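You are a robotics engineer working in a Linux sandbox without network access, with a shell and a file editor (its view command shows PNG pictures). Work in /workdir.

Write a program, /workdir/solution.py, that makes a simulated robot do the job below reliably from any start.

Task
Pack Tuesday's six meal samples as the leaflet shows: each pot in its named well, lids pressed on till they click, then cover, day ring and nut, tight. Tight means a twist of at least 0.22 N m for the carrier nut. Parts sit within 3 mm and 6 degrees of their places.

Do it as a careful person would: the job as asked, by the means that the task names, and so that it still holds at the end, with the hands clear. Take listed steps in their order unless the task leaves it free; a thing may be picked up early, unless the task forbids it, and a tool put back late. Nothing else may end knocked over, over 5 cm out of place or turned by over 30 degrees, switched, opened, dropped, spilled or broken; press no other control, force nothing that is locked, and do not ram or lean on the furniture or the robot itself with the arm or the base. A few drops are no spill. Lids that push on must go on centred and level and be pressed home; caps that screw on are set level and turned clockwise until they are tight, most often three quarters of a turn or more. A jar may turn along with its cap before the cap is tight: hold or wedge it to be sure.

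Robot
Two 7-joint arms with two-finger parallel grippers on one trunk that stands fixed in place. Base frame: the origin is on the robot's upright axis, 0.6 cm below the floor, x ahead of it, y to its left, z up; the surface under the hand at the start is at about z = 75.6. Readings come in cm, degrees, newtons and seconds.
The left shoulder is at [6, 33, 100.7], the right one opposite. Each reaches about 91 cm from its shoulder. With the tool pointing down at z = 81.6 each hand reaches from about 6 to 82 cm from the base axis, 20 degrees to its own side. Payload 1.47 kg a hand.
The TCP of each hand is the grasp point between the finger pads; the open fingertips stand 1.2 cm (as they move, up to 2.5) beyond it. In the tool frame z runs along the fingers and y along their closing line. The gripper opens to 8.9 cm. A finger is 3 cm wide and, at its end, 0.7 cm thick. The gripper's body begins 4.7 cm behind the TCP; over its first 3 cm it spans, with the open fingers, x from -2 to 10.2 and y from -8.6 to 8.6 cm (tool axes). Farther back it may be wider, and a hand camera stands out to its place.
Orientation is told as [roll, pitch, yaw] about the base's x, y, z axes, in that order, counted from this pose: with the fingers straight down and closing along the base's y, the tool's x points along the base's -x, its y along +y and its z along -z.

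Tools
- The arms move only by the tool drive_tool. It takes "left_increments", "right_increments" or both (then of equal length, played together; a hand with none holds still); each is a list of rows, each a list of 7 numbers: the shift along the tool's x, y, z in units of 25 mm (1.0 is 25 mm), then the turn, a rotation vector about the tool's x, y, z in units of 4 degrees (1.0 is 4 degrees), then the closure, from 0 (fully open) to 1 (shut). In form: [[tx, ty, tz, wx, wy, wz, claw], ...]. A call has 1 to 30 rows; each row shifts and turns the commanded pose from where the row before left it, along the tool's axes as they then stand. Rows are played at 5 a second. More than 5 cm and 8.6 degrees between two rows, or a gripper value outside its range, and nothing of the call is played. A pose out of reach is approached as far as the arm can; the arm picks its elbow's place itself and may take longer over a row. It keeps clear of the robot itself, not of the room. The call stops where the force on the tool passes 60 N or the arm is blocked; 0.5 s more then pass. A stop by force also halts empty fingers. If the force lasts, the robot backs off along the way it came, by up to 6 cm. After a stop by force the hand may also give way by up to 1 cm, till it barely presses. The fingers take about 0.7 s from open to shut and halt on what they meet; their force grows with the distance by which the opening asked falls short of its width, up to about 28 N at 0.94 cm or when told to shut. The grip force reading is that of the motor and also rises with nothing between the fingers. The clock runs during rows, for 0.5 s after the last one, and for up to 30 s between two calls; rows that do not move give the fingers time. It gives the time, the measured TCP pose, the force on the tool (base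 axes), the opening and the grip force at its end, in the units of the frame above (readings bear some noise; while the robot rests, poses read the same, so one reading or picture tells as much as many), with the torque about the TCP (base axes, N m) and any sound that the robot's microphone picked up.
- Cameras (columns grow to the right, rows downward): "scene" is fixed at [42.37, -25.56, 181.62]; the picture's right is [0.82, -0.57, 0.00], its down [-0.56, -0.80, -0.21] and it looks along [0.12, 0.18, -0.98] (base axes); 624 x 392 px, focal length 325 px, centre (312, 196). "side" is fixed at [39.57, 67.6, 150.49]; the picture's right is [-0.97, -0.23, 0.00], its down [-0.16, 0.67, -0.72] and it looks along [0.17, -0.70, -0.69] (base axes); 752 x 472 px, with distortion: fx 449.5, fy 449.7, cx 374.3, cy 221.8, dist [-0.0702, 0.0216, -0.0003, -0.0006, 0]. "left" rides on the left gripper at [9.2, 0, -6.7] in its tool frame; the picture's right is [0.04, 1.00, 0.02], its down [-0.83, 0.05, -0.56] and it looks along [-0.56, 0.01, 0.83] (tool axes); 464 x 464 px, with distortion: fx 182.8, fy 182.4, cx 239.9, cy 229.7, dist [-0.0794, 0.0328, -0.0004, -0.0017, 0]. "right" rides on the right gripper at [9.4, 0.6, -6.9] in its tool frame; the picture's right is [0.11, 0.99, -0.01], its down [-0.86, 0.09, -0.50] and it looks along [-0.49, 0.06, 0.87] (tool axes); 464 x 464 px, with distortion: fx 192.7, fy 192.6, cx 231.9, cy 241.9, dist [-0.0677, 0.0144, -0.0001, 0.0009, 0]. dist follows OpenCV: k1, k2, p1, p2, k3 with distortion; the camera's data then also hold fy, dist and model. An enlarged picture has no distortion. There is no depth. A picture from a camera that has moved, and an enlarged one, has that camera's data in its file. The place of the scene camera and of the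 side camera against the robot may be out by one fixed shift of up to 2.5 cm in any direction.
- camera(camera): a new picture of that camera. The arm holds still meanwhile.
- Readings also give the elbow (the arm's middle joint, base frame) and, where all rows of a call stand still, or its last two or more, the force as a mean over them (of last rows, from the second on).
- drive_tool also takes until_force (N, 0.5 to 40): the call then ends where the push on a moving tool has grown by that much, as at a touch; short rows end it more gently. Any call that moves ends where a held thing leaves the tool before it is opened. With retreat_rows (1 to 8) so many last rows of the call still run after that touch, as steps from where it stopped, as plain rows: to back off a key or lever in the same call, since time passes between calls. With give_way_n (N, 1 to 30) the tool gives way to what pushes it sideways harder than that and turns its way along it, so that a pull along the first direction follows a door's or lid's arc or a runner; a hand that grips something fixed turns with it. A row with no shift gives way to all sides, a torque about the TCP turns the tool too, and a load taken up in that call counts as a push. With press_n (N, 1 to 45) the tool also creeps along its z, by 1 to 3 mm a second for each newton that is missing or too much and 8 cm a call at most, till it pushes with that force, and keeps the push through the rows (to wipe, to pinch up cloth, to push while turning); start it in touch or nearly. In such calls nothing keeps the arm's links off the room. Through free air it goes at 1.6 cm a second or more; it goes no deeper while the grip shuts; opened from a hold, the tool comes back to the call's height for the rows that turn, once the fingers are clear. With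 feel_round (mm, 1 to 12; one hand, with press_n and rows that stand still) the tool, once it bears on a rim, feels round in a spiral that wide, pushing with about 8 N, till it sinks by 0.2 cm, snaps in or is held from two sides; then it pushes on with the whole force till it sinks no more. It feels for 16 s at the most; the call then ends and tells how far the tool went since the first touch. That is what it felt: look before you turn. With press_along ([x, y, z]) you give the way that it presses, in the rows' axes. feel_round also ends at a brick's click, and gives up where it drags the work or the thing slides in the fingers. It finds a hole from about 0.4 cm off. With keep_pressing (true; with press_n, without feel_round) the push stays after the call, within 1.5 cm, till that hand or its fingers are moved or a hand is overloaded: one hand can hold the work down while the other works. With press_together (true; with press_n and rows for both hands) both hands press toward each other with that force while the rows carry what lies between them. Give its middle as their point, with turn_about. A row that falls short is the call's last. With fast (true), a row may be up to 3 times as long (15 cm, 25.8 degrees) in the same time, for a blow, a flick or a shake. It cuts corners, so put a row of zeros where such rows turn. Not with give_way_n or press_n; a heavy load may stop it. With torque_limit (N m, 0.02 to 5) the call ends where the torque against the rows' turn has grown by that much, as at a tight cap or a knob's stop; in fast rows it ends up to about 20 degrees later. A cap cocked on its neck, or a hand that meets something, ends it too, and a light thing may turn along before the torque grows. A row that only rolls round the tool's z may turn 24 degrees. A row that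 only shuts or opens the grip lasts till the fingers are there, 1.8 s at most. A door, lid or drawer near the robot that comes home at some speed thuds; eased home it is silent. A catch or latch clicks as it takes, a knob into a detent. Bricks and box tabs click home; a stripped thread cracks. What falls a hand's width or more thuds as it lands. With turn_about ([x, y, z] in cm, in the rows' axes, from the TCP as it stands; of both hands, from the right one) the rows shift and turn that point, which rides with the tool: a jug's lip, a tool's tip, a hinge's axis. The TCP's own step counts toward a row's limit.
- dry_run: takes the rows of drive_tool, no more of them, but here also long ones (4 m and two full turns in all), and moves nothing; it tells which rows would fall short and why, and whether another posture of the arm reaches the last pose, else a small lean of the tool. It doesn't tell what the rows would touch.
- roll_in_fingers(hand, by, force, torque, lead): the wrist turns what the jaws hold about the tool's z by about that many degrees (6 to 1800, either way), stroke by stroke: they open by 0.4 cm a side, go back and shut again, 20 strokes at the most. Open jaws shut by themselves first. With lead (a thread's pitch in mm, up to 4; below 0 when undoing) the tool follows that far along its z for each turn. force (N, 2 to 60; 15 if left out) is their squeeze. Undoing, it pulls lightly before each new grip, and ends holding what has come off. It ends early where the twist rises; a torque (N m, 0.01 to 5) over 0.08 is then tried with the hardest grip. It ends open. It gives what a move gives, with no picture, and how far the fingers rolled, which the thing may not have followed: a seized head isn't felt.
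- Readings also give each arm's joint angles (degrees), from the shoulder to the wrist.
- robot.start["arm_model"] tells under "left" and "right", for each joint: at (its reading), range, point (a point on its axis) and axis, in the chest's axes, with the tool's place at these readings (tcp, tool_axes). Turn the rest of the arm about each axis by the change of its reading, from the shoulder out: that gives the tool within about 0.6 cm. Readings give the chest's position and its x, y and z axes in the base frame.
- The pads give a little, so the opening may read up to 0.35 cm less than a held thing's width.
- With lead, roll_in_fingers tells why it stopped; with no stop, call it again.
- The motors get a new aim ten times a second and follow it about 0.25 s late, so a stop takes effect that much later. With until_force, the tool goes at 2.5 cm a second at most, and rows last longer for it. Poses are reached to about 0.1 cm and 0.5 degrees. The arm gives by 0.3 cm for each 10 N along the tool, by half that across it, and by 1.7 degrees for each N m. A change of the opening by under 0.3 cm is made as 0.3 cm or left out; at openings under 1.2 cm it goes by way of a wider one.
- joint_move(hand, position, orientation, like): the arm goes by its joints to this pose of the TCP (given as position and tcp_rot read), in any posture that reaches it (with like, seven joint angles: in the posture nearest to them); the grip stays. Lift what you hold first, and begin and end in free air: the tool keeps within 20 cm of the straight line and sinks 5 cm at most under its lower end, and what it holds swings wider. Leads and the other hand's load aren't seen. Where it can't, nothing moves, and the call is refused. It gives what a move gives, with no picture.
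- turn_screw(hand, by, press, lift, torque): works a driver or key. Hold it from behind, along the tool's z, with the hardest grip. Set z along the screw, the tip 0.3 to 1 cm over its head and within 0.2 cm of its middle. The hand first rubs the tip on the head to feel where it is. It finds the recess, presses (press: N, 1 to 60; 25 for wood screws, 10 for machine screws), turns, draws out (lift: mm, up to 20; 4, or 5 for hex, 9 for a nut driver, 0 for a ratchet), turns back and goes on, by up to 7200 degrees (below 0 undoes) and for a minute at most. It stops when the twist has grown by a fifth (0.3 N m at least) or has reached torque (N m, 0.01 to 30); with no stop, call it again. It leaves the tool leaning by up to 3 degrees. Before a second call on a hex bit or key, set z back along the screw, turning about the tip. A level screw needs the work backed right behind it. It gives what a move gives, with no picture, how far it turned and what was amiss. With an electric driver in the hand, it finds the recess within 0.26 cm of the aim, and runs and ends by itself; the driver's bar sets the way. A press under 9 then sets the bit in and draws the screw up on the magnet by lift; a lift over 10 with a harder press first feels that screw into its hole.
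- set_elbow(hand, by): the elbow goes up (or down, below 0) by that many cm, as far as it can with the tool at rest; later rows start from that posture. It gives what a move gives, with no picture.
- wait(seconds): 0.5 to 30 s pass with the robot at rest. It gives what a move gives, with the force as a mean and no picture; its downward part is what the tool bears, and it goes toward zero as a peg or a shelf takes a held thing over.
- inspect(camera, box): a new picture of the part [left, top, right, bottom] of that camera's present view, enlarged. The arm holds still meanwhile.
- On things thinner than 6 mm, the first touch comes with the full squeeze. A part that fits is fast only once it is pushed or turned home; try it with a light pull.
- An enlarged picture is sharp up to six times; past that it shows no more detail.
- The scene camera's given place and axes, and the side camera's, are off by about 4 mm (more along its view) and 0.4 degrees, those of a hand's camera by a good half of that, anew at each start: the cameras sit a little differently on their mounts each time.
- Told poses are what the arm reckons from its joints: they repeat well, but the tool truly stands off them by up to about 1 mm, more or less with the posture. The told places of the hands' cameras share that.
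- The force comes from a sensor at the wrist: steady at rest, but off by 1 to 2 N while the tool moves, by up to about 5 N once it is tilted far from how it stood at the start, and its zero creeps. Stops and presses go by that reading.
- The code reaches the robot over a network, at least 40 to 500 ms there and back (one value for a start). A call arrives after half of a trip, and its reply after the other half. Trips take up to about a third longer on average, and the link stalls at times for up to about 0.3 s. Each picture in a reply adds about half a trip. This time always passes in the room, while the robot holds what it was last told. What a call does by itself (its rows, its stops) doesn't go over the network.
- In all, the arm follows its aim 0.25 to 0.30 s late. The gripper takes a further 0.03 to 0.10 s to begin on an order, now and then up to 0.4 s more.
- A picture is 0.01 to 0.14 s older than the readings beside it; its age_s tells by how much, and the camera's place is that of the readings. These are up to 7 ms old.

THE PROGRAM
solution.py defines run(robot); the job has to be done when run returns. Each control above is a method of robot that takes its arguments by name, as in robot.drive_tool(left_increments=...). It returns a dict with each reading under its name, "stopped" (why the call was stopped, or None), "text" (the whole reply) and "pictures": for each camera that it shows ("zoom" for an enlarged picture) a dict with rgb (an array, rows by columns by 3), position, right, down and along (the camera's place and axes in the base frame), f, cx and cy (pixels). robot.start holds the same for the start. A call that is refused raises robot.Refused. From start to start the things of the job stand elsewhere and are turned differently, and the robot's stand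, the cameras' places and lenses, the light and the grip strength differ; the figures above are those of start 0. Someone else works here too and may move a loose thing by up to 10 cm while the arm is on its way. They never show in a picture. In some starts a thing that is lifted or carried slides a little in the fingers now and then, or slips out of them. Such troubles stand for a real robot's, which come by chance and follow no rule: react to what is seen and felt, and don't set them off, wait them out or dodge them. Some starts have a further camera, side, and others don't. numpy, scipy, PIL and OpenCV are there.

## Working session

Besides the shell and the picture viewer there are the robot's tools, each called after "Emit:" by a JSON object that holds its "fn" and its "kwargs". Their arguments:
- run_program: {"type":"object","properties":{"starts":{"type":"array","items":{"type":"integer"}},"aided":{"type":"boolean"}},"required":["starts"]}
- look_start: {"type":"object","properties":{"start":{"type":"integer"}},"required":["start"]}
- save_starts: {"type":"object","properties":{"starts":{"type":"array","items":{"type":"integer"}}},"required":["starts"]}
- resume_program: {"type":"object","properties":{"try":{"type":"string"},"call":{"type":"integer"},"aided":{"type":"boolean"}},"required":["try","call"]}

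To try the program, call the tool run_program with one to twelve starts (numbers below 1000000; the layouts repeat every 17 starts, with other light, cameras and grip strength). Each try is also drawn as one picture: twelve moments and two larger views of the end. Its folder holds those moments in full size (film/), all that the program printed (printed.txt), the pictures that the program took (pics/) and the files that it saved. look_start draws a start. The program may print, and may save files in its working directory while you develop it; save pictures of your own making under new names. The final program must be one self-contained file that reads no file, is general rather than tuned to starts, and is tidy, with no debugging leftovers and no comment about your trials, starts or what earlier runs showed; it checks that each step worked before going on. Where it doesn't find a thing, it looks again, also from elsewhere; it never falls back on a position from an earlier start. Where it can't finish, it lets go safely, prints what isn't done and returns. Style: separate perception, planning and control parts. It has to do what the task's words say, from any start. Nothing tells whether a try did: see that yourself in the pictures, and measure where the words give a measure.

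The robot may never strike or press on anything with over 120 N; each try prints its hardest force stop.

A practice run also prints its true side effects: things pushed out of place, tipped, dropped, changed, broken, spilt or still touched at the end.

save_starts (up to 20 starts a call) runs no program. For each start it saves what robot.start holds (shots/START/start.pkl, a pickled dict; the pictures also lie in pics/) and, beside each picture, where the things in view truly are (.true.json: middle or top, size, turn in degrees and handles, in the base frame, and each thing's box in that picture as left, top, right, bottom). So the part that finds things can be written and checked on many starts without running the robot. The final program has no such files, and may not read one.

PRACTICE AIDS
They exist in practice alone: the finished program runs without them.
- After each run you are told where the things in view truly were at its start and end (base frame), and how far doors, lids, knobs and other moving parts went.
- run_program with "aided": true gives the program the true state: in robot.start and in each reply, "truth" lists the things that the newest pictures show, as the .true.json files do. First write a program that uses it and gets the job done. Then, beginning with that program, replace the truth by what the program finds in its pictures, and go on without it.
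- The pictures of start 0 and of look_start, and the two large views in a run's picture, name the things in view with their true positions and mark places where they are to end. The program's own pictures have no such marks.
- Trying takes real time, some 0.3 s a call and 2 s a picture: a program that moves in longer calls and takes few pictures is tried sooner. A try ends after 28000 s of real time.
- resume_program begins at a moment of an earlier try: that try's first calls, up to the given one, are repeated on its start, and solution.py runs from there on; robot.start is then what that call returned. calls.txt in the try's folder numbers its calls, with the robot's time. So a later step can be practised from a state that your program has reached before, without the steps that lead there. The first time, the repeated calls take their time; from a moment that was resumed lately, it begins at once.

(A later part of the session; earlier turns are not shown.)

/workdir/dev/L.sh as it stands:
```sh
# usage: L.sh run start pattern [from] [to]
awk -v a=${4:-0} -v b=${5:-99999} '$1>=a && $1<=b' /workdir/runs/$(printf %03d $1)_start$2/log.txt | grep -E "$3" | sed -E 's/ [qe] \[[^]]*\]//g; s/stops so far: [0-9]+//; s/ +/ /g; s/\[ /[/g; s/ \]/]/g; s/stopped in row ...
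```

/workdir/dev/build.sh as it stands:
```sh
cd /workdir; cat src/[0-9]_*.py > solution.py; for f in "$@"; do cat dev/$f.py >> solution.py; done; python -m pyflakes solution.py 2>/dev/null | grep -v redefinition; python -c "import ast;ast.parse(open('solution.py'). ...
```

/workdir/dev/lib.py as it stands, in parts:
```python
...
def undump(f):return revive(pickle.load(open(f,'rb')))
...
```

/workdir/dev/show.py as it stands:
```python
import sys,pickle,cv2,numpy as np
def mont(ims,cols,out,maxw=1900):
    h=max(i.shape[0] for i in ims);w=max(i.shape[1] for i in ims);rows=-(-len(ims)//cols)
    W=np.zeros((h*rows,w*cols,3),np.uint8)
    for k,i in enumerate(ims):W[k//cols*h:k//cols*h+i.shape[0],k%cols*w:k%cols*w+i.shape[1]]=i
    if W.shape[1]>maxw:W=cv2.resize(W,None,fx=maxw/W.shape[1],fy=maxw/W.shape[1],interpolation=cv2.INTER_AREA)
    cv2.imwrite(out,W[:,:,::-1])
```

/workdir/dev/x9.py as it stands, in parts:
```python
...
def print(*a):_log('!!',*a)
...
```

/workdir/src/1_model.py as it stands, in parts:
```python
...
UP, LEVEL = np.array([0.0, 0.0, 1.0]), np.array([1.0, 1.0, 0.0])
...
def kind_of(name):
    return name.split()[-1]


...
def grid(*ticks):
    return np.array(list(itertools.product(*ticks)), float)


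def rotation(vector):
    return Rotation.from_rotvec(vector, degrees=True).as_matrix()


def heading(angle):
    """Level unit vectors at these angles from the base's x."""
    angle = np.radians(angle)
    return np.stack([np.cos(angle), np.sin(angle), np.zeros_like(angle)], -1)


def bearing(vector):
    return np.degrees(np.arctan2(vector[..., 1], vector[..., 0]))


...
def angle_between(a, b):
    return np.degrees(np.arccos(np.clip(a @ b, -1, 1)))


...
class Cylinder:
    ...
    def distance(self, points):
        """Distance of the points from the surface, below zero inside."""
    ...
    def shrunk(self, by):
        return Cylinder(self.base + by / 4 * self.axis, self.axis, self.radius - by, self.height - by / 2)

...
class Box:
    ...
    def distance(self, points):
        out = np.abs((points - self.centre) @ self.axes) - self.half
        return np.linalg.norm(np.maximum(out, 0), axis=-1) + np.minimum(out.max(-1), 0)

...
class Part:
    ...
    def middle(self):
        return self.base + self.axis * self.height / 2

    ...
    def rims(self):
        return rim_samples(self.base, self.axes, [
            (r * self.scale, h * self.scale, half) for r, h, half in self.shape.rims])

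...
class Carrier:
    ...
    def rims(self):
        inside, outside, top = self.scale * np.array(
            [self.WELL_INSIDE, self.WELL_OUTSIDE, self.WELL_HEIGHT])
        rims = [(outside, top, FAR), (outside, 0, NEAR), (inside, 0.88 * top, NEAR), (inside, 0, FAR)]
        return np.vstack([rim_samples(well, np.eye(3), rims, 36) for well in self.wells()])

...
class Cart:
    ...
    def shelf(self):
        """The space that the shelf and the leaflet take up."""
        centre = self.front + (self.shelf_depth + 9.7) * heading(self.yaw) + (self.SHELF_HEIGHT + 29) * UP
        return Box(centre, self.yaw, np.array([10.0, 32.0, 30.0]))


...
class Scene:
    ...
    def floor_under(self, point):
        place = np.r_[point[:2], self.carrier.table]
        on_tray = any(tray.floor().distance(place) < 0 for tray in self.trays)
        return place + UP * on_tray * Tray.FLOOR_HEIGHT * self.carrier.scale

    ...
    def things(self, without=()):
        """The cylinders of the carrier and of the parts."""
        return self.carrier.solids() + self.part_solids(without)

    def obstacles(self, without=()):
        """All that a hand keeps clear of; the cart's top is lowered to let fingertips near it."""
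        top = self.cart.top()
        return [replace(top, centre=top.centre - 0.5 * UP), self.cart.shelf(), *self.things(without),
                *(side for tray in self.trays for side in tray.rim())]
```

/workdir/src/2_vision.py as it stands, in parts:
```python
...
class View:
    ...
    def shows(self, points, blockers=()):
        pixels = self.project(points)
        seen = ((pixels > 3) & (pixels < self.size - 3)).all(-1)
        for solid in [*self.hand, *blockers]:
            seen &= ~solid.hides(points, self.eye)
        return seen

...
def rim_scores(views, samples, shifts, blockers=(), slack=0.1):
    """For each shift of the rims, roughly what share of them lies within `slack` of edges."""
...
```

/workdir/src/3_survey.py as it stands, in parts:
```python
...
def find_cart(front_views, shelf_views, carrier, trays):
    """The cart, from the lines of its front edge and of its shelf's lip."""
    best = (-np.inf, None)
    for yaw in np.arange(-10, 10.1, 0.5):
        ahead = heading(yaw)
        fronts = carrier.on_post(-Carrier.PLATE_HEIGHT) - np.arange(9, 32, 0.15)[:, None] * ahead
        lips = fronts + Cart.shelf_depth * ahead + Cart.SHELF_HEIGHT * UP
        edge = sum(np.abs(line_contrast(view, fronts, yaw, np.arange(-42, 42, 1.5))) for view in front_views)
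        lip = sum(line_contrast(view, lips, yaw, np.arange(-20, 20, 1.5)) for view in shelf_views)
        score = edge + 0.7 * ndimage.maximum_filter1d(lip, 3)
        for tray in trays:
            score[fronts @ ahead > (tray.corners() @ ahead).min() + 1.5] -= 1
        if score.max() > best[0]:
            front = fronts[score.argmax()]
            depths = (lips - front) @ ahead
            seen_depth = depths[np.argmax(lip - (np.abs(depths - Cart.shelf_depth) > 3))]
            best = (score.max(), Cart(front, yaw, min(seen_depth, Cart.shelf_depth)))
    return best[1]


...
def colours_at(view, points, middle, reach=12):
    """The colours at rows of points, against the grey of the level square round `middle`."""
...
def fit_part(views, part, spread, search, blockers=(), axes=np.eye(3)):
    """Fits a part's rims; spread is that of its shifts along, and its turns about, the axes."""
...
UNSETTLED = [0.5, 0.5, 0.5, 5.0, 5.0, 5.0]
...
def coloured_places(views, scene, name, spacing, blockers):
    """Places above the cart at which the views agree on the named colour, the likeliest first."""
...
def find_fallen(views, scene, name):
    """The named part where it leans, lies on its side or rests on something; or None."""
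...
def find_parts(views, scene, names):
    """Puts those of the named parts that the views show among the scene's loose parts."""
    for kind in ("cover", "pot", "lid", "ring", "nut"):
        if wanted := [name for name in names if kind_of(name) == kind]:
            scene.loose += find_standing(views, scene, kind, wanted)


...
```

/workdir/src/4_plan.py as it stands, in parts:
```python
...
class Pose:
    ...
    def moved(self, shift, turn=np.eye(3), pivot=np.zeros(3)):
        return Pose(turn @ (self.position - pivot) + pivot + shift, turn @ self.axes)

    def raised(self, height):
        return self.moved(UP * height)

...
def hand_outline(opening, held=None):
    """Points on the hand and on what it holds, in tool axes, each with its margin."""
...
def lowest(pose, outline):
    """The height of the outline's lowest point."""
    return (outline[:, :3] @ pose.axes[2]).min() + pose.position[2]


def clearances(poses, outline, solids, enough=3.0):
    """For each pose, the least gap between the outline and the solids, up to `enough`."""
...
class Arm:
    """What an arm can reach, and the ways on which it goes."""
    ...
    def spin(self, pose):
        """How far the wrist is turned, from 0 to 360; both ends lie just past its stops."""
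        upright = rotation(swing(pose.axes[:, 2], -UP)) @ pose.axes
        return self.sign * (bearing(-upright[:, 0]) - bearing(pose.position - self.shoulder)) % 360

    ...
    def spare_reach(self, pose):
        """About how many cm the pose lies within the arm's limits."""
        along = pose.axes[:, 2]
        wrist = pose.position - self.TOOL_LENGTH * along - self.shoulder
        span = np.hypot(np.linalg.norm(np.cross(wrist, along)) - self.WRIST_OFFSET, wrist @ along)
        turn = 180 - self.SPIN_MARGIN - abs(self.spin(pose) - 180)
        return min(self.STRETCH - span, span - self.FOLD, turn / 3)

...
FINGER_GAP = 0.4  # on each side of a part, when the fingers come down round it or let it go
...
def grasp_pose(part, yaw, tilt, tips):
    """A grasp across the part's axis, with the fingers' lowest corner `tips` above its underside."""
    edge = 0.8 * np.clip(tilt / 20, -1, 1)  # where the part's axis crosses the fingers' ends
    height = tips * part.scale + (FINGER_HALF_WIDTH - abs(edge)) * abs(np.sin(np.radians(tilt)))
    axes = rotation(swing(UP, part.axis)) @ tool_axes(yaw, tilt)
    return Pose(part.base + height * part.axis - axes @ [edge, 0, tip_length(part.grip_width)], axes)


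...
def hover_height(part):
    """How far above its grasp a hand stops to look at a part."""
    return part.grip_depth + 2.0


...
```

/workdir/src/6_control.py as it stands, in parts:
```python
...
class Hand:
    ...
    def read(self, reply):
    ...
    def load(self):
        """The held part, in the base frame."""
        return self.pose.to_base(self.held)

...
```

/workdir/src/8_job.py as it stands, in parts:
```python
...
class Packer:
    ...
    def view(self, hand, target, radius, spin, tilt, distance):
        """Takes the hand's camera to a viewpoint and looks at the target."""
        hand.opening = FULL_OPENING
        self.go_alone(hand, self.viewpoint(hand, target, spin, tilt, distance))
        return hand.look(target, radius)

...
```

```bash
cd /workdir && bash dev/build.sh && cat > /tmp/p.py <<'E'
exec(open('/workdir/dev/lib.py').read())
import pickle
for f,name in (('043_start19/110','peas pot'),('043_start20/134','soup pot')):
    views,scene,names=undump(f'/workdir/runs/{f}_survey.pkl')
    find_parts(views,scene,names)
    scene.loose=[p for p in scene.loose if p.name!=name]
    part=find_fallen(views,scene,name);scene.loose.append(part)
    print(f,part.middle,part.axis,part.clarity,'floor',scene.floor_under(part.middle),'k',part.scale)
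    arms=[Arm('left'),Arm('right')]
    outline, solids = hand_outline(part.grip_width + 2 * FINGER_GAP), scene.obstacles([part])
    floor=scene.floor_under(part.middle)[2]
    for tilt in (-28,34,40,-45,-55,-65,55,65):
      for tips in (2.0,3.0,4.3):
        poses=[grasp_pose(part,yaw,tilt,tips) for yaw in np.arange(0,360,6.0)]
        poses=[p for p in poses if lowest(p,outline)>floor+.3]
        if not poses: print(tilt,tips,'floor');continue
        g=clearances(poses,outline,solids,1.0);i=g.argmax()
        who=np.argmin([clearances([poses[i]],outline,[s],1.0)[0] for s in solids])
        g2=clearances([poses[i].raised(hover_height(part))],outline,solids,1.0)
        print(tilt,tips,len(poses),'gap %.2f'%g[i],g2,'by',type(solids[who]).__name__,getattr(solids[who],'base',getattr(solids[who],'centre',0)),'reach',[round(a.spare_reach(poses[i]),1) for a in arms],'spin',[round(a.spin(poses[i])) for a in arms],'z',poses[i].axes[:,2])
E
python /tmp/p.py
```

```text
043_start19/110 [41.66 -8.59 78.34] [ 0.25 -0.96  0.11] 0.6956862242598283 floor [41.66 -8.59 76.13] k 0.9359238043304282
-28 2.0 floor
-28 3.0 floor
-28 4.3 floor
34 2.0 floor
34 3.0 2 gap -2.16 [0.57] by Cylinder [ 47.32 -12.75  76.13] reach [np.float64(-6.2), np.float64(16.2)] spin [337, 104] z [-0.16  0.75 -0.65]
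34 4.3 2 gap -2.17 [-0.18] by Cylinder [ 47.32 -12.75  76.13] reach [np.float64(-8.0), np.float64(17.9)] spin [334, 106] z [-0.22  0.73 -0.65]
40 2.0 2 gap -1.20 [1.] by Cylinder [ 47.32 -12.75  76.13] reach [np.float64(-3.1), np.float64(15.5)] spin [337, 106] z [-0.14  0.68 -0.72]
40 3.0 2 gap -1.67 [0.72] by Cylinder [ 47.32 -12.75  76.13] reach [np.float64(-4.0), np.float64(15.6)] spin [337, 105] z [-0.14  0.68 -0.72]
40 4.3 3 gap -2.15 [-0.33] by Cylinder [ 47.32 -12.75  76.13] reach [np.float64(-6.5), np.float64(19.3)] spin [331, 109] z [-0.27  0.64 -0.72]
-45 2.0 2 gap -1.12 [0.06] by Cylinder [ 47.32 -12.75  76.13] reach [np.float64(-1.1), np.float64(15.1)] spin [156, 286] z [-0.12  0.62 -0.78]
-45 3.0 4 gap -1.33 [0.4] by Cylinder [ 47.32 -12.75  76.13] reach [np.float64(-1.3), np.float64(13.3)] spin [160, 282] z [-0.05  0.64 -0.77]
-45 4.3 4 gap -1.84 [0.69] by Cylinder [ 47.32 -12.75  76.13] reach [np.float64(-2.5), np.float64(13.4)] spin [160, 281] z [-0.05  0.64 -0.77]
-55 2.0 5 gap -0.27 [1.] by Cylinder [ 47.32 -12.75  76.13] reach [np.float64(3.8), np.float64(12.7)] spin [158, 284] z [ 0.01  0.5  -0.87]
-55 3.0 6 gap -0.61 [1.] by Cylinder [ 47.32 -12.75  76.13] reach [np.float64(3.6), np.float64(10.6)] spin [161, 281] z [ 0.09  0.52 -0.85]
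-55 4.3 6 gap -1.38 [1.] by Cylinder [ 47.32 -12.75  76.13] reach [np.float64(2.4), np.float64(10.5)] spin [162, 280] z [ 0.09  0.52 -0.85]
-65 2.0 8 gap 0.01 [1.] by Cylinder [ 47.32 -12.75  76.13] reach [np.float64(8.3), np.float64(12.7)] spin [157, 286] z [ 0.06  0.35 -0.94]
-65 3.0 8 gap -0.58 [1.] by Cylinder [ 47.32 -12.75  76.13] reach [np.float64(7.4), np.float64(12.6)] spin [158, 284] z [ 0.06  0.35 -0.94]
-65 4.3 8 gap -1.27 [1.] by Cylinder [ 47.32 -12.75  76.13] reach [np.float64(7.6), np.float64(8.0)] spin [162, 280] z [ 0.24  0.4  -0.89]
55 2.0 5 gap -0.27 [1.] by Cylinder [ 47.32 -12.75  76.13] reach [np.float64(1.2), np.float64(12.7)] spin [338, 104] z [ 0.01  0.5  -0.87]
55 3.0 6 gap -0.61 [1.] by Cylinder [ 47.32 -12.75  76.13] reach [np.float64(0.3), np.float64(10.6)] spin [341, 101] z [ 0.09  0.52 -0.85]
55 4.3 6 gap -1.38 [1.] by Cylinder [ 47.32 -12.75  76.13] reach [np.float64(0.1), np.float64(10.5)] spin [342, 100] z [ 0.09  0.52 -0.85]
65 2.0 8 gap 0.01 [1.] by Cylinder [ 47.32 -12.75  76.13] reach [np.float64(1.5), np.float64(12.7)] spin [337, 106] z [ 0.06  0.35 -0.94]
65 3.0 8 gap -0.58 [1.] by Cylinder [ 47.32 -12.75  76.13] reach [np.float64(1.4), np.float64(12.6)] spin [338, 104] z [ 0.06  0.35 -0.94]
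65 4.3 8 gap -1.27 [1.] by Cylinder [ 47.32 -12.75  76.13] reach [np.float64(0.0), np.float64(8.0)] spin [342, 100] z [ 0.24  0.4  -0.89]
043_start20/134 [56.89 17.92 77.2 ] [ 0.76 -0.65 -0.01] 0.6953979816959098 floor [56.89 17.92 74.71] k 1.0053302535245998
-28 2.0 floor
-28 3.0 floor
-28 4.3 floor
34 2.0 1 gap -5.05 [-5.68] by Box [ 84.89   0.42 117.28] reach [np.float64(-6.9), np.float64(-7.7)] spin [336, 85] z [-0.65  0.53 -0.55]
34 3.0 1 gap -5.85 [-6.48] by Box [ 84.89   0.42 117.28] reach [np.float64(-7.8), np.float64(-8.1)] spin [336, 84] z [-0.65  0.53 -0.55]
34 4.3 1 gap -6.14 [-7.52] by Box [ 84.89   0.42 117.28] reach [np.float64(-9.1), np.float64(-8.6)] spin [337, 83] z [-0.65  0.53 -0.55]
40 2.0 2 gap -3.58 [-3.58] by Box [ 84.89   0.42 117.28] reach [np.float64(-4.2), np.float64(-5.2)] spin [339, 82] z [-0.56  0.54 -0.63]
40 3.0 2 gap -4.38 [-4.38] by Box [ 84.89   0.42 117.28] reach [np.float64(-5.1), np.float64(-5.6)] spin [339, 81] z [-0.56  0.54 -0.63]
40 4.3 2 gap -5.42 [-5.42] by Box [ 84.89   0.42 117.28] reach [np.float64(-6.4), np.float64(-6.1)] spin [340, 80] z [-0.56  0.54 -0.63]
-45 2.0 floor
-45 3.0 floor
-45 4.3 floor
-55 2.0 5 gap 0.00 [0.52] by Box [59.6  14.25 74.18] reach [np.float64(1.8), np.float64(-2.9)] spin [158, 263] z [-0.4   0.43 -0.81]
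-55 3.0 5 gap 0.04 [1.] by Box [59.6  14.25 74.18] reach [np.float64(1.5), np.float64(-1.1)] spin [161, 260] z [-0.35  0.49 -0.8 ]
-55 4.3 5 gap -0.19 [0.11] by Cylinder [58.52  8.88 75.41] reach [np.float64(0.3), np.float64(-1.5)] spin [161, 259] z [-0.35  0.49 -0.8 ]
-65 2.0 7 gap 0.69 [0.69] by Box [ 84.89   0.42 117.28] reach [np.float64(4.2), np.float64(-6.7)] spin [155, 266] z [-0.41  0.19 -0.89]
-65 3.0 7 gap 0.81 [1.] by Box [59.6  14.25 74.18] reach [np.float64(4.2), np.float64(-4.4)] spin [157, 264] z [-0.35  0.26 -0.9 ]
-65 4.3 7 gap 0.24 [0.44] by Cylinder [58.52  8.88 75.41] reach [np.float64(3.0), np.float64(-4.7)] spin [157, 263] z [-0.35  0.26 -0.9 ]
55 2.0 5 gap 0.00 [0.52] by Box [59.6  14.25 74.18] reach [np.float64(1.2), np.float64(-2.9)] spin [338, 83] z [-0.4   0.43 -0.81]
55 3.0 5 gap -0.27 [-0.27] by Cylinder [63.4   3.42 75.41] reach [np.float64(0.8), np.float64(-3.2)] spin [339, 82] z [-0.4   0.43 -0.81]
55 4.3 5 gap -1.12 [0.11] by Cylinder [63.4   3.42 75.41] reach [np.float64(0.3), np.float64(-1.5)] spin [341, 79] z [-0.35  0.49 -0.8 ]
65 2.0 7 gap 0.69 [0.69] by Box [ 84.89   0.42 117.28] reach [np.float64(2.4), np.float64(-6.7)] spin [335, 86] z [-0.41  0.19 -0.89]
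65 3.0 7 gap 0.81 [1.] by Box [59.6  14.25 74.18] reach [np.float64(1.8), np.float64(-4.4)] spin [337, 84] z [-0.35  0.26 -0.9 ]
65 4.3 7 gap 0.24 [0.44] by Cylinder [58.52  8.88 75.41] reach [np.float64(1.6), np.float64(-4.7)] spin [337, 83] z [-0.35  0.26 -0.9 ]
```

```bash
cd /workdir && for s in "17 249" "21 244" "22 330" "23 552" "24 550" "25 366" "23 327"; do set -- $s; echo "=== $1"; n=$(awk -v b=$2 '$1<=b' runs/043_start$1/log.txt | grep DROPPED | tail -1 | awk '{print $1}'); W=150 bash dev/L.sh 43 $1 'PLAN|DROPPED|part_way|shift<pick' $((n-6)) $n;  W=130 bash dev/L.sh 43 $1 '!!|TRUE|FALLEN|PLAN' $((n+1)) $((n+50)) | head -6; done
```

```text
=== 17
148 361 l shift<pick [59.57 13.6 86.26] F [0.1 0.2 -1.4] Tz -0.01 w 5.19
149 364 l part_way<bring [56.48 -0.99 93.83] F [0.1 0.4 -0.3] Tz 0.0 w 6.23
149 364 !! DROPPED carrots pot 8 15
168 401 TRUE carrots sample pot [38.3, -48.8, 3.2] tilt 89
172 420 FALLEN carrots pot None
172 420 !! Setback: the carrots pot isn't to be seen.
192 489 TRUE carrots sample pot [38.3, -48.8, 3.2] tilt 89
194 500 FALLEN carrots pot (array([55.04, -5.84, 79.5]), 29, 0.61)
194 500 PLAN carrots pot left cost 0.5 tilt 29 spins 129 128 [56.37 -6.35 76.91] [55.42 -5.75 76.88] True
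=== 21
152 409 r shift<pick [60.96 -21.18 86.] F [-0.4 0.2 -0.5] Tz 0.01 w 5.19
153 412 r part_way<bring [59.3 1.24 90.96] F [-0.1 -0.3 0.5] Tz 0.01 w 6.2
153 412 !! DROPPED soup pot 11 21
172 446 TRUE soup sample pot [26.7, 7.8, 2.5] tilt 89
174 457 FALLEN soup pot None
174 457 !! Setback: the soup pot isn't to be seen.
194 523 TRUE soup sample pot [26.7, 7.8, 2.5] tilt 89
197 539 FALLEN soup pot None
197 539 !! Setback: the soup pot isn't to be seen.
=== 22
243 590 l shift<pick [42.78 23.24 84.66] F [1.5 0.2 -1.7] Tz -0.01 w 5.17
244 593 l part_way<bring [37.13 17.16 92.27] F [0.5 0.3 -0.3] Tz -0.01 w 6.19 heard: thud
244 593 !! DROPPED mash pot 7 20
263 629 TRUE mash sample pot [57.4, 15.7, 1.7] tilt 89
263 629 TRUE mash sample pot [61.3, 16.0, 1.7] tilt 89
265 639 FALLEN mash pot None
265 639 !! Setback: the mash pot isn't to be seen.
284 706 TRUE mash sample pot [61.3, 16.0, 1.7] tilt 89
286 720 FALLEN mash pot None
=== 23
438 1174 l shift<pick [44.28 -14.88 81.33] F [-0.3 -0.2 -1.] Tz -0.01 w 6.04
439 1177 l part_way<bring [46. -13.43 93.19] F [0. 0. -0.8] Tz -0.01 w 7.1 heard: thud
439 1177 !! DROPPED lid on the peas pot 5 18
461 1228 PLAN lid right cost 0.6 tilt 9 spins 46 46 [61.96 -3.19 80.29] [61.91 -2.97 81.27] True
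467 1243 !! Setback: the fingers read 5.4 cm, not the width of the lid.
=== 24
448 931 l shift<pick [50.43 -2.71 83.06] F [0.1 -0.5 0.2] Tz 0.03 w 6.12
449 934 l part_way<bring [56.07 4.16 91.02] F [0.3 -1. 0.3] Tz 0.04 w 7.1
449 934 !! DROPPED lid on the mash pot 9 16
470 971 TRUE sample lid [13.0, 12.3, 6.8] tilt 29
474 988 FALLEN lid (array([65.23, 19.94, 80.26]), 90, 0.58)
474 988 !! Setback: no hand can bring the lid to its place.
493 1051 TRUE sample lid [13.0, 12.3, 6.8] tilt 29
496 1066 FALLEN lid None
496 1066 !! Setback: the lid isn't to be seen.
=== 25
253 536 r shift<pick [39.4 20.08 81.51] F [0.2 0.2 -0.3] Tz -0.01 w 6.0
254 538 r part_way<bring [39.36 20.08 89.27] F [-0.2 0.3 -0.2] Tz -0.01 w 7.0
254 538 !! DROPPED lid on the berries pot 3 17
276 580 TRUE sample lid [45.6, 19.6, 0.5] tilt 180
279 593 PLAN lid right cost 0.6 tilt 10 spins 64 77 [51.45 -2.33 78.85] [50.8 -2.1 80.79] True
284 601 !! Setback: the fingers read 5.3 cm, not the width of the lid.
=== 23
269 742 r shift<pick [50.33 -26.34 85.74] F [0.5 -0.1 -2.8] Tz 0.0 w 5.25
270 745 r part_way<bring [49.86 -7.01 90.86] F [0.3 -0.3 0.] Tz 0.0 w 6.27 heard: thud
270 745 !! DROPPED berries pot 10 19
290 784 TRUE stew sample pot [53.5, -21.6, 78.1] tilt 89
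290 784 TRUE berries sample pot [51.0, -12.2, 79.1] tilt 19
292 792 FALLEN berries pot (array([51.08, -12.4 , 79.22]), 17, 0.71)
292 792 PLAN berries pot right cost 0.0 tilt 17 spins 30 35 [51.19 -11.52 76.36] [49.49 5.09 76.33] True
297 834 !! Setback: the fingers met something on their way down to the berries pot.
318 874 TRUE stew sample pot [53.5, -21.6, 78.1] tilt 89
```

```bash
cd /workdir && W=190 bash dev/L.sh 43 23 '!!|TRUE|FALLEN|PLAN|pick|FIT' 290 330; cat > /tmp/p.py <<'E'
exec(open('/workdir/dev/lib.py').read())
import pickle
for f,name,tn in (('043_start23/120','stew pot','stew sample pot'),('043_start23/143','stew pot','stew sample pot')):
    views,scene,names=undump(f'/workdir/runs/{f}_survey.pkl')
    T=[t for t in pickle.load(open(f'/workdir/runs/{f}_truth.pkl','rb')) if t['name']==tn][0];print(T)
    find_parts(views,scene,names)
    print([(p.name,p.base.round(1),round(p.clarity,2)) for p in scene.loose if p.kind=='pot'])
    scene.loose=[p for p in scene.loose if p.name!=name]
    blockers=[scene.cart.shelf(), *(solid.shrunk(0.2) for solid in scene.things())]
    part = Part(name, 'pot', scene.carrier.scale, np.zeros(3))
    pl=coloured_places(views, scene, name, 0.7 * part.radius, blockers)
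    d=np.linalg.norm(pl-T['centre'],axis=1);print('ranks',np.nonzero(d<1.7)[0]);print(pl[:80:8])
    c=np.array(T['centre'])
    near=[v for v in views if v.shows(c,blockers)];print(len(near))
    for v in near: print(colours_at(v,(c+1.3*grid(*[(-1,0,1)]*2,[0]))[None],c,25)[0].round(2).tolist())
    res=[]
    for way in range(0,360,10):
        g=part.moved(c-part.middle,rotation(90*heading(way)),part.middle)
        for s in (.6,.4): g,fit=fit_part(near,g,UNSETTLED,s,blockers)
        res.append((round(fit.clarity,2),way,g.middle.round(1)))
    print(sorted(res,key=lambda r:-r[0])[:5])
E
python /tmp/p.py
```

```text
290 784 TRUE stew sample pot [53.5, -21.6, 78.1] tilt 89
290 784 TRUE berries sample pot [51.0, -12.2, 79.1] tilt 19
292 792 FIT find_seated berries pot [0.02 -0.1 -0.07 0. -0. -0.] sup 0.34 132 [49.51 4.98 76.36]
292 792 FIT check_seat berries pot [-0.66 0.11 0.85 -0.12 6.43 0.03] sup 0.51 151 [48.5 5.19 77.29]
292 792 FALLEN berries pot (array([51.08, -12.4 , 79.22]), 17, 0.71)
292 792 PLAN berries pot right cost 0.0 tilt 17 spins 30 35 [51.19 -11.52 76.36] [49.49 5.09 76.33] True
294 830 r travel<pick [51.13 -13.16 86.05] F [0.4 -0.3 0.3] Tz 0.02 w 6.2
295 830 FIT pick berries pot [-0.04 0.03 -0.02] lean 17.4 sup 0.79 146 [51.14 -11.49 76.35]
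296 832 r feel<pick [50.91 -13.02 84.88] F [0.4 -0.1 0.4] Tz 0.02 w 6.2
297 834 r feel<pick [50.93 -13.09 84.02] F [-0.7 -0.9 0.9] Tz -0.02 w 6.2 TOUCH 6
297 834 !! Setback: the fingers met something on their way down to the berries pot.
318 874 TRUE stew sample pot [53.5, -21.6, 78.1] tilt 89
318 874 TRUE berries sample pot [51.1, -12.2, 79.1] tilt 19
323 896 FIT find_seated berries pot [-0.01 0.11 0.02 0. 0. 0.] sup 0.27 133 [49.47 5.28 76.35]
323 896 FIT check_seat berries pot [0.41 0.16 -0.14 2.63 -6.2 -0.03] sup 0.33 145 [50.21 5.46 76.21]
323 896 FALLEN berries pot (array([51.1 , -12.38, 79.19]), 18, 0.71)
323 896 PLAN berries pot right cost 0.0 tilt 18 spins 192 191 [51.21 -11.46 76.34] [49.48 5.17 76.33] True
324 929 r travel<pick [50.96 -13.07 86.28] F [0.3 0. 0.5] Tz 0.02 w 6.2
325 929 FIT pick berries pot [-0.12 0.13 -0.07] lean 18.0 sup 0.86 150 [51.08 -11.33 76.28]
326 930 r feel<pick [50.92 -12.92 84.67] F [0.4 0. 0.5] Tz 0.01 w 6.2
327 932 r feel<pick [50.96 -12.95 84.1] F [0.2 -0.1 0.7] Tz 0.02 w 6.17 TOUCH 6
327 932 !! Setback: the fingers met something on their way down to the berries pot.
{'name': 'stew sample pot', 'centre': [53.3, -21.8, 78.1], 'size': [5.4, 5.4, 6.0], 'yaw': 65.0, 'tilt': 89, 'foot_top_z': [74.9, 81.3]}
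[('carrots pot', array([51.4, 17.3, 75.6]), 0.79), ('mash pot', array([ 49.4, -34. ,  75.6]), 0.63), ('soup pot', array([52.6, 36.5, 75.6]), 0.74), ('berries pot', array([ 50.3, -26.3,  75.6]), 0.72)]
ranks [ 467  750  969 1090]
[[58.15  5.56 76.59]
 [58.15  5.56 80.34]
 [52.53 16.8  82.21]
 [61.9   3.69 82.21]
 [52.53  7.44 80.34]
 [52.53 -3.81 76.59]
 [61.9   7.44 78.46]
 [52.53 16.8  84.08]
 [61.9   1.82 82.21]
 [54.4   9.31 80.34]]
4
[[-0.05000000074505806, -0.05999999865889549, 0.14000000059604645], [-0.05999999865889549, -0.05999999865889549, 0.10999999940395355], [0.09000000357627869, -0.019999999552965164, -0.029999999329447746], [0.07000000029802322, -0.05000000074505806, -0.05000000074505806], [-0.05000000074505806, -0.07000000029802322, 0.18000000715255737], [-0.03999999910593033, -0.05999999865889549, 0.11999999731779099], [0.05000000074505806, -0.029999999329447746, -0.029999999329447746], [0.07000000029802322, -0.03999999910593033, -0.05999999865889549], [0.05000000074505806, -0.03999999910593033, -0.10999999940395355]]
[[0.03999999910593033, -0.03999999910593033, -0.019999999552965164], [0.10999999940395355, -0.019999999552965164, -0.0], [0.10999999940395355, -0.009999999776482582, -0.019999999552965164], [-0.05000000074505806, -0.07000000029802322, 0.1599999964237213], [-0.03999999910593033, -0.05999999865889549, 0.10000000149011612], [0.019999999552965164, -0.03999999910593033, 0.009999999776482582], [0.07999999821186066, -0.019999999552965164, -0.029999999329447746], [-0.05000000074505806, -0.05999999865889549, 0.17000000178813934], [-0.03999999910593033, -0.05999999865889549, 0.14000000059604645]]
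[[0.07000000029802322, -0.05000000074505806, -0.029999999329447746], [-0.009999999776482582, -0.07000000029802322, -0.03999999910593033], [0.10999999940395355, -0.029999999329447746, -0.17000000178813934], [0.09000000357627869, -0.05000000074505806, -0.009999999776482582], [0.10999999940395355, -0.03999999910593033, -0.019999999552965164], [0.10000000149011612, -0.05000000074505806, -0.07999999821186066], [-0.07999999821186066, -0.07999999821186066, 0.17000000178813934], [-0.03999999910593033, -0.05999999865889549, 0.10999999940395355], [-0.03999999910593033, -0.05000000074505806, 0.05000000074505806]]
[[0.12999999523162842, -0.05000000074505806, 0.029999999329447746], [0.10000000149011612, -0.03999999910593033, 0.05999999865889549], [-0.019999999552965164, -0.07000000029802322, 0.009999999776482582], [-0.09000000357627869, -0.09000000357627869, 0.27000001072883606], [0.10999999940395355, -0.03999999910593033, 0.03999999910593033], [0.11999999731779099, -0.05999999865889549, -0.009999999776482582], [-0.05000000074505806, -0.07999999821186066, 0.20000000298023224], [0.029999999329447746, -0.05999999865889549, 0.0], [-0.019999999552965164, -0.07000000029802322, 0.20000000298023224]]
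[(0.71, 230, array([ 53.3, -21.9,  78. ])), (0.71, 240, array([ 53.3, -21.9,  78. ])), (0.71, 250, array([ 53.3, -21.9,  78. ])), (0.71, 260, array([ 53.3, -21.9,  78. ])), (0.52, 60, array([ 53.3, -21.9,  77.8]))]
{'name': 'stew sample pot', 'centre': [53.3, -21.8, 78.1], 'size': [5.4, 5.4, 6.0], 'yaw': 65.0, 'tilt': 89, 'foot_top_z': [74.9, 81.3]}
[('carrots pot', array([51.4, 17.4, 75.6]), 0.76), ('mash pot', array([ 49.4, -34. ,  75.6]), 0.65), ('soup pot', array([52.6, 36.4, 75.6]), 0.75), ('berries pot', array([ 50.3, -26.4,  75.6]), 0.68)]
ranks [544 685 988]
[[58.45  5.59 76.59]
 [58.45  5.59 80.34]
 [50.96 18.7  82.21]
 [60.32  3.71 82.21]
 [60.32  1.84 82.21]
 [52.83 -1.91 76.59]
 [60.32  5.59 82.21]
 [58.45  9.33 78.46]
 [50.96 -1.91 80.34]
 [49.08 16.83 84.08]]
4
[[-0.05999999865889549, -0.05999999865889549, 0.15000000596046448], [-0.07000000029802322, -0.05999999865889549, 0.10000000149011612], [0.10000000149011612, -0.029999999329447746, -0.03999999910593033], [0.07999999821186066, -0.029999999329447746, -0.03999999910593033], [-0.05000000074505806, -0.05999999865889549, 0.17000000178813934], [-0.05000000074505806, -0.05999999865889549, 0.10999999940395355], [0.029999999329447746, -0.03999999910593033, 0.019999999552965164], [0.07999999821186066, -0.03999999910593033, -0.05999999865889549], [0.05999999865889549, -0.05000000074505806, -0.10000000149011612]]
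[[0.05999999865889549, -0.03999999910593033, -0.029999999329447746], [0.09000000357627869, -0.029999999329447746, -0.009999999776482582], [0.10000000149011612, -0.019999999552965164, -0.019999999552965164], [-0.05000000074505806, -0.07000000029802322, 0.18000000715255737], [-0.03999999910593033, -0.05000000074505806, 0.10999999940395355], [0.03999999910593033, -0.05000000074505806, -0.009999999776482582], [0.07000000029802322, -0.029999999329447746, -0.029999999329447746], [-0.03999999910593033, -0.05999999865889549, 0.1599999964237213], [-0.03999999910593033, -0.05999999865889549, 0.15000000596046448]]
[[0.05999999865889549, -0.05999999865889549, -0.03999999910593033], [0.009999999776482582, -0.07000000029802322, -0.07999999821186066], [0.1899999976158142, 0.009999999776482582, -0.2199999988079071], [0.07999999821186066, -0.03999999910593033, -0.009999999776482582], [0.10000000149011612, -0.029999999329447746, -0.019999999552965164], [0.10000000149011612, -0.05000000074505806, -0.09000000357627869], [-0.07000000029802322, -0.07000000029802322, 0.1899999976158142], [-0.019999999552965164, -0.05000000074505806, 0.07000000029802322], [-0.029999999329447746, -0.03999999910593033, 0.05000000074505806]]
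[[0.07000000029802322, -0.10000000149011612, 0.019999999552965164], [0.10000000149011612, -0.03999999910593033, 0.07999999821186066], [-0.029999999329447746, -0.07999999821186066, 0.029999999329447746], [-0.10999999940395355, -0.10000000149011612, 0.2800000011920929], [0.10000000149011612, -0.05000000074505806, 0.05999999865889549], [0.11999999731779099, -0.05999999865889549, -0.009999999776482582], [-0.07000000029802322, -0.07999999821186066, 0.25], [-0.009999999776482582, -0.07000000029802322, 0.10000000149011612], [-0.019999999552965164, -0.07000000029802322, 0.2199999988079071]]
[(0.69, 230, array([ 53.3, -21.9,  78. ])), (0.69, 240, array([ 53.3, -21.8,  78. ])), (0.69, 250, array([ 53.3, -21.8,  78. ])), (0.68, 260, array([ 53.3, -21.9,  78. ])), (0.51, 60, array([ 53.1, -21.7,  78. ]))]
```

```bash
cd /workdir && grep -n "def rim_scores" -A22 src/2_vision.py && grep -n "def visible_rims" -A12 src/2_vision.py && grep -n "def shows" -A12 src/2_vision.py && grep -l "TRUE .* pot .* tilt \(8\|9\)[0-9]$" runs/*/log.txt | wc -l; nproc
```

```text
89:def rim_scores(views, samples, shifts, blockers=(), slack=0.1):
90-    """For each shift of the rims, roughly what share of them lies within `slack` of edges."""
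91-    scores = [np.zeros((len(shifts), len(samples) // 2))]  # rims that few views show count less
92-    for view in views:
93-        if len(seen := samples[visible_rims(view, samples, blockers)]):
94-            pixels = view.project(seen[:, :3] + shifts[:, None])
95-            across = rim_normals(view, seen) * max(1.0, slack * view.pixels_per_cm(seen[0, :3]))
96-            before, after = view.sample(pixels - across), view.sample(pixels + across)
97-            contrast = ((after - before) ** 2).sum(2) / (6 + (before + after).mean(2) / 20) ** 2
98-            scores.append(contrast / (1 + contrast))
99-    return np.hstack(scores).mean(1)
100-
101-
102-def fit_rims(views, model, spread, search, blockers=(), mount_spread=None):
103-    """Draws a model's rims onto the edges in the views, from up to `search` cm away.
104-
105-    model(values) gives the rim samples; the values start at zero and have this prior spread.
106-    With mount_spread, the camera's error on its mount is fitted as six further values.
107-    """
108-    size = len(spread)
109-    spread = np.r_[spread, [] if mount_spread is None else mount_spread]
110-    values = np.zeros(len(spread))
111-    nudges = np.vstack([0 * spread, np.diag(spread * 1e-3)])
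77:def visible_rims(view, samples, blockers):
78-    facing = (unit(view.eye - samples[:, :3]) * samples[:, 3:6]).sum(1)
79-    half = samples[:, 9]
80-    return ((half == ALL) | (facing * half > 0.03)) & view.shows(samples[:, :3], blockers)
81-
82-
83-def rim_normals(view, samples):
84-    """The directions, in the picture, that cross the rims."""
85-    along = view.project(samples[:, :3] + 0.01 * samples[:, 6:9]) - view.project(samples[:, :3])
86-    return unit(along[:, ::-1] * [1, -1])
87-
88-
89-def rim_scores(views, samples, shifts, blockers=(), slack=0.1):
33:    def shows(self, points, blockers=()):
34-        pixels = self.project(points)
35-        seen = ((pixels > 3) & (pixels < self.size - 3)).all(-1)
36-        for solid in [*self.hand, *blockers]:
37-            seen &= ~solid.hides(points, self.eye)
38-        return seen
39-
40-    def sample(self, pixels, blur=0.5):
41-        """The colours at a two-dimensional array of pixel places."""
42-        if blur not in self.blurred:
43-            self.blurred[blur] = cv2.GaussianBlur(np.asarray(self.picture["rgb"], np.float32), (0, 0), blur)
44-        pixels = (pixels - 0.5).astype(np.float32)
45-        return cv2.remap(self.blurred[blur], pixels[..., 0], pixels[..., 1], cv2.INTER_LINEAR,
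11
2
```

```bash
cd /workdir && cat > /tmp/l.py <<'E'
import glob,pickle,numpy as np
seen=[]
for f in sorted(glob.glob('/workdir/runs/*/*_truth.pkl')):
    for t in pickle.load(open(f,'rb')):
        if 'pot' in t['name'] and 60<t.get('tilt',0)<120 and t['centre'][2]>60:
            key=(f.split('/')[3].split('_')[1],t['name'],round(t['centre'][0]/2),round(t['centre'][1]/2))
            if key not in [s[0] for s in seen]: seen.append((key,f,t))
for k,f,t in seen:print(f[14:-10],t['name'],t['centre'],t['tilt'])
pickle.dump([(f,t) for k,f,t in seen],open('/tmp/lying.pkl','wb'))
E
python /tmp/l.py
```

```text
026_start0/148 mash sample pot [61.7, -9.7, 80.2] 68
026_start12/088 stew sample pot [62.3, 20.0, 80.0] 68
026_start12/118 soup sample pot [53.7, 48.8, 78.6] 89
026_start12/147 berries sample pot [50.5, 27.5, 79.6] 79
026_start2/076 peas sample pot [64.2, 0.3, 79.0] 104
027_start2/159 carrots sample pot [52.4, -0.2, 79.2] 71
027_start5/103 soup sample pot [42.0, 12.5, 78.7] 69
027_start9/102 soup sample pot [58.5, 15.3, 80.5] 70
038_start461126/152 mash sample pot [53.2, -8.8, 77.1] 89
039_start461126/120 berries sample pot [49.8, 39.8, 77.1] 89
043_start19/086 peas sample pot [41.5, -8.3, 78.5] 89
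043_start19/209 stew sample pot [52.9, 13.9, 80.6] 89
043_start19/337 peas sample pot [40.5, -8.5, 78.5] 89
043_start19/386 peas sample pot [40.1, -9.1, 78.5] 89
043_start20/113 soup sample pot [56.8, 17.9, 77.2] 89
043_start21/086 peas sample pot [67.8, 39.7, 78.1] 89
043_start23/098 stew sample pot [53.3, -21.8, 78.1] 89
043_start24/208 mash sample pot [62.6, -18.9, 79.1] 89
```

```bash
cd /workdir && cp -r src /tmp/src_043 && dev/E <<'E'
sub(3,'''def coloured_places(views, scene, name, spacing, blockers):
    """Places above the cart at which the views agree on the named colour, the likeliest first."""
    places = grid(scene.cart.front[0] + np.arange(0, 48, spacing),
                  scene.carrier.centre[1] + np.arange(-46, 46, spacing),
                  scene.carrier.table + np.arange(1.5, 9, spacing))
''','''def over_cart(scene, spacing, heights):
    return grid(scene.cart.front[0] + np.arange(0, 48, spacing),
                scene.carrier.centre[1] + np.arange(-46, 46, spacing), scene.carrier.table + heights)


def coloured_places(views, scene, name, spacing, blockers):
    """Places above the cart at which the views agree on the named colour, the likeliest first."""
    places = over_cart(scene, spacing, np.arange(1.5, 9, spacing))
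''')
sub(3,'''    shifts = size * grid(*[np.linspace(-0.4, 0.4, 7)] * 2, (-0.3, -0.15, 0, 0.15, 0.3))
''','''    shifts = size * grid(*[np.linspace(-0.4, 0.4, 7)] * 2, (-0.3, -0.15, 0, 0.15, 0.3))
    places = coloured_places(views, scene, name, 0.7 * size, blockers)[:80]
    searches = [(place, turns, shifts) for place in places]
    if part.kind == "pot":  # dull food hardly shows through its wall, so it may lie anywhere
        flat = rotation(90 * heading(np.arange(0, 360, 15.0))), grid(*[np.linspace(-1.4, 1.4, 9)] * 2, [0])
        searches += [(scene.floor_under(place) + size * UP, *flat) for place in over_cart(scene, 3.0, UP[:1])]
''')
sub(3,'''    for place in coloured_places(views, scene, name, 0.7 * size, blockers)[:80]:
''','''    for place, turns, shifts in searches:
''')
E
cat > /tmp/p.py <<'E'
exec(open('/workdir/dev/lib.py').read())
import pickle
L=pickle.load(open('/tmp/lying.pkl','rb'))
for f,t in L[int(sys.argv[1])::2]:
    name=t['name'].replace(' sample','')
    try:views,scene,names=undump(f.replace('truth','survey'))
    except Exception as e: print(f,e);continue
    if not hasattr(scene.cart,'shelf_depth'):pass
    find_parts(views,scene,names)
    scene.loose=[p for p in scene.loose if p.name!=name]
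    t0=time.time();p=find_fallen(views,scene,name)
    print(f[14:-10],name,t['centre'],t['tilt'],'->',p and (p.middle.round(1),round(angle_between(p.axis,UP)),round(float(p.clarity),2)),'%.0fs'%(time.time()-t0),flush=True)
E
export OMP_NUM_THREADS=1 OPENBLAS_NUM_THREADS=1; (python /tmp/p.py 0 > /tmp/o0 2>&1 & python /tmp/p.py 1 > /tmp/o1 2>&1; wait); cat /tmp/o0 /tmp/o1
```

```text
Still running in the background as job /tmp/bash_jobs.1000/0a97a09a62e7 (pid 13152).
```

```bash
cat /tmp/o0 /tmp/o1
```

```text
026_start0/148 mash pot [61.7, -9.7, 80.2] 68 -> None 101s
026_start12/118 soup pot [53.7, 48.8, 78.6] 89 -> (array([58. , -6.4, 79. ]), 1, 0.84) 99s
026_start2/076 peas pot [64.2, 0.3, 79.0] 104 -> (array([64. ,  0.5, 79.4]), 108, 0.68) 105s
027_start5/103 soup pot [42.0, 12.5, 78.7] 69 -> (array([46.3, -9.3, 77.6]), 1, 0.82) 141s
038_start461126/152 mash pot [53.2, -8.8, 77.1] 89 -> (array([53.4, -8.7, 77.1]), 90, 0.84) 126s
026_start12/088 stew pot [62.3, 20.0, 80.0] 68 -> (array([58. , -6.4, 79. ]), 1, 0.83) 125s
026_start12/147 berries pot [50.5, 27.5, 79.6] 79 -> (array([50.4, 27.5, 79.5]), 80, 0.81) 102s
027_start2/159 carrots pot [52.4, -0.2, 79.2] 71 -> (array([52.2, -0.1, 79.3]), 71, 0.75) 144s
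027_start9/102 soup pot [58.5, 15.3, 80.5] 70 -> (array([ 62.3, -12.4,  79.3]), 1, 0.78) 124s
```

```bash
cat /tmp/o0 /tmp/o1; ps aux | grep p.py | head; cat /tmp/bash_jobs.1000/0a97a09a62e7/rc
```

```text
026_start0/148 mash pot [61.7, -9.7, 80.2] 68 -> None 101s
026_start12/118 soup pot [53.7, 48.8, 78.6] 89 -> (array([58. , -6.4, 79. ]), 1, 0.84) 99s
026_start2/076 peas pot [64.2, 0.3, 79.0] 104 -> (array([64. ,  0.5, 79.4]), 108, 0.68) 105s
027_start5/103 soup pot [42.0, 12.5, 78.7] 69 -> (array([46.3, -9.3, 77.6]), 1, 0.82) 141s
038_start461126/152 mash pot [53.2, -8.8, 77.1] 89 -> (array([53.4, -8.7, 77.1]), 90, 0.84) 126s
043_start19/086 peas pot [41.5, -8.3, 78.5] 89 -> (array([41.6, -8.4, 78.5]), 87, 0.71) 149s
043_start19/337 peas pot [40.5, -8.5, 78.5] 89 -> (array([40.5, -8.7, 78.5]), 88, 0.76) 139s
043_start20/113 soup pot [56.8, 17.9, 77.2] 89 -> (array([56.9, 18. , 77.1]), 91, 0.73) 153s
043_start23/098 stew pot [53.3, -21.8, 78.1] 89 -> None 147s
026_start12/088 stew pot [62.3, 20.0, 80.0] 68 -> (array([58. , -6.4, 79. ]), 1, 0.83) 125s
026_start12/147 berries pot [50.5, 27.5, 79.6] 79 -> (array([50.4, 27.5, 79.5]), 80, 0.81) 102s
027_start2/159 carrots pot [52.4, -0.2, 79.2] 71 -> (array([52.2, -0.1, 79.3]), 71, 0.75) 144s
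027_start9/102 soup pot [58.5, 15.3, 80.5] 70 -> (array([ 62.3, -12.4,  79.3]), 1, 0.78) 124s
039_start461126/120 berries pot [49.8, 39.8, 77.1] 89 -> (array([49.8, 39.9, 77. ]), 87, 0.72) 152s
043_start19/209 stew pot [52.9, 13.9, 80.6] 89 -> (array([41.6, -8.5, 78.5]), 87, 0.7) 173s
043_start19/386 peas pot [40.1, -9.1, 78.5] 89 -> (array([40.1, -9.2, 78.4]), 89, 0.72) 136s
043_start21/086 peas pot [67.8, 39.7, 78.1] 89 -> (array([71.1,  2.9, 78.1]), 37, 0.61) 120s
043_start24/208 mash pot [62.6, -18.9, 79.1] 89 -> (array([ 62.6, -18.9,  79.5]), 89, 0.69) 146s
agent    13553  0.0  0.0   4320  2680 ?        S    04:55   0:00 grep p.py
0
```

```bash
cd /workdir && cat > /tmp/p.py <<'E'
exec(open('/workdir/dev/lib.py').read())
import pickle
L=pickle.load(open('/tmp/lying.pkl','rb'))
for f,t in [x for x in L if any(k in x[0] for k in sys.argv[1:])]:
    name=t['name'].replace(' sample','')
    views,scene,names=undump(f.replace('truth','survey'))
    find_parts(views,scene,names)
    scene.loose=[p for p in scene.loose if p.name!=name]
    part = Part(name, kind_of(name), scene.carrier.scale, np.zeros(3))
    size, blockers = part.radius, [scene.cart.shelf(), *(solid.shrunk(0.2) for solid in scene.things())]
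    turns,shifts=rotation(90 * heading(np.arange(0, 360, 15.0))), grid(*[np.linspace(-1.4, 1.4, 9)] * 2, [0])
    G=[];t0=time.time()
    for place in over_cart(scene, 3.0, UP[:1]):
        place=scene.floor_under(place)+size*UP
        near = [view for view in views if view.shows(place, blockers)]
        close = [solid for solid in blockers if solid.distance(place) < size + 4]
        turned = [part.moved(place - part.middle, turn, part.middle) for turn in turns]
        scores = np.array([rim_scores(near, one.rims()[::3], shifts, close, 0.07 * size) for one in turned])
        i=scores.max(1).argmax();g=turned[i].moved(shifts[scores[i].argmax()])
        G.append((scores.max(),g,min(s.distance(g.middle) for s in blockers),len(near)))
    G.sort(key=lambda g:-g[0]);print(f,time.time()-t0)
    for r,(s,g,d,n) in enumerate(G):
        e=np.linalg.norm(g.middle-t['centre'])
        if r<12 or e<1.5:print(r,'%.2f'%s,g.middle.round(1),'room %.1f'%d,n,'TRUE' if e<1.5 else '',round(bearing(g.axis)))
E
export OMP_NUM_THREADS=1 OPENBLAS_NUM_THREADS=1; (python /tmp/p.py 043_start23 043_start20 > /tmp/o0 2>&1 & python /tmp/p.py 043_start21 043_start19/086 > /tmp/o1 2>&1; wait); cat /tmp/o0 /tmp/o1
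```

```text
/workdir/runs/043_start20/113_truth.pkl 39.53133249282837
0 0.61 [57.  17.9 77.4] room 5.1 5 TRUE -45
1 0.60 [57.3  8.9 76.8] room 0.1 5  0
2 0.59 [57.   8.3 76.8] room 0.1 6  165
3 0.59 [56.3 17.3 77.4] room 5.0 5 TRUE -45
4 0.58 [54.7  7.6 76.8] room 0.2 5  -165
5 0.58 [51.3  8.5 76.8] room 0.1 5  165
6 0.57 [52.   7.6 76.8] room 0.1 5  -165
7 0.57 [58.  11.5 76.8] room 0.1 5  90
8 0.57 [48.   0.2 76.8] room 0.1 4  180
9 0.57 [59.6 16.3 77.4] room 4.0 5  150
10 0.56 [55.7 19.3 77.4] room 4.7 5  -45
11 0.56 [61.   7.6 76.8] room 0.1 5  165
/workdir/runs/043_start23/098_truth.pkl 40.583863258361816
0 0.60 [55.8  8.3 77.8] room 0.1 5  180
1 0.60 [48.2 -1.6 77.8] room 0.1 5  -135
2 0.58 [57.8  9.3 77.8] room 0.1 5  180
3 0.58 [ 53.2 -22.1  78.3] room 2.7 5 TRUE 150
4 0.58 [52.5  6.3 77.8] room 0.3 5  -150
5 0.57 [60.4  4.4 77.8] room 0.1 4  180
6 0.57 [54.4 -7.6 77.8] room 0.1 5  -105
7 0.57 [47.5 -1.4 77.8] room 0.1 4  -150
8 0.57 [50.2  5.3 77.8] room 0.1 5  -165
9 0.57 [60.2  4.4 77.8] room 0.1 5  0
10 0.56 [48.2  4.  77.8] room 0.1 5  150
11 0.56 [54.2 -7.6 77.8] room 0.1 4  -105
36 0.52 [ 52.8 -22.6  78.3] room 2.1 4 TRUE 150
/workdir/runs/043_start19/086_truth.pkl 40.64962029457092
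0 0.64 [41.6 -8.3 78.6] room 3.4 4 TRUE -75
1 0.62 [46.6 19.6 78.1] room 0.1 6  180
2 0.61 [51.5  9.3 78.1] room 0.1 5  15
3 0.61 [51.3  9.7 78.1] room 0.1 5  15
4 0.60 [46.2 19.4 78.1] room 0.1 6  180
5 0.60 [45.  19.4 78.1] room 0.1 5  0
6 0.59 [42.   9.  78.1] room 0.1 5  180
7 0.59 [45.3 19.6 78.1] room 0.1 5  165
8 0.59 [50.6 16.9 78.1] room 0.1 6  0
9 0.58 [50.3 16.4 78.1] room 0.1 6  15
10 0.58 [42.3 17.6 78.1] room 0.1 5  -150
11 0.57 [47.3  6.7 78.1] room 0.1 5  -150
49 0.46 [42.5 -7.4 78.6] room 3.3 5 TRUE 165
/workdir/runs/043_start21/086_truth.pkl 40.254130363464355
0 0.62 [64.5 13.8 77.6] room 0.1 5  180
1 0.61 [58.5  1.8 77.6] room 0.1 5  -165
2 0.60 [64.7 13.8 77.6] room 0.1 5  180
3 0.60 [58.5 10.1 77.6] room 0.1 5  180
4 0.60 [70.1  2.5 77.6] room 0.1 5  15
5 0.59 [64.5 12.9 77.6] room 0.1 5  165
6 0.59 [58.5  9.5 77.6] room 0.1 5  165
7 0.59 [69.8  9.9 77.6] room 0.1 6  180
8 0.58 [61.5 11.8 77.6] room 0.6 5  -135
9 0.58 [70.7  3.2 77.6] room 0.1 5  -15
10 0.57 [68.  11.8 77.6] room 0.3 5  150
11 0.57 [72.4  5.8 77.6] room 0.1 4  -135
28 0.54 [67.7 39.9 78.1] room 6.9 3 TRUE 60
41 0.50 [67.7 40.1 78.1] room 7.1 2 TRUE 60
51 0.47 [67.5 39.9 78.1] room 6.8 2 TRUE 75
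52 0.46 [67.5 40.1 78.1] room 7.0 2 TRUE 75
```

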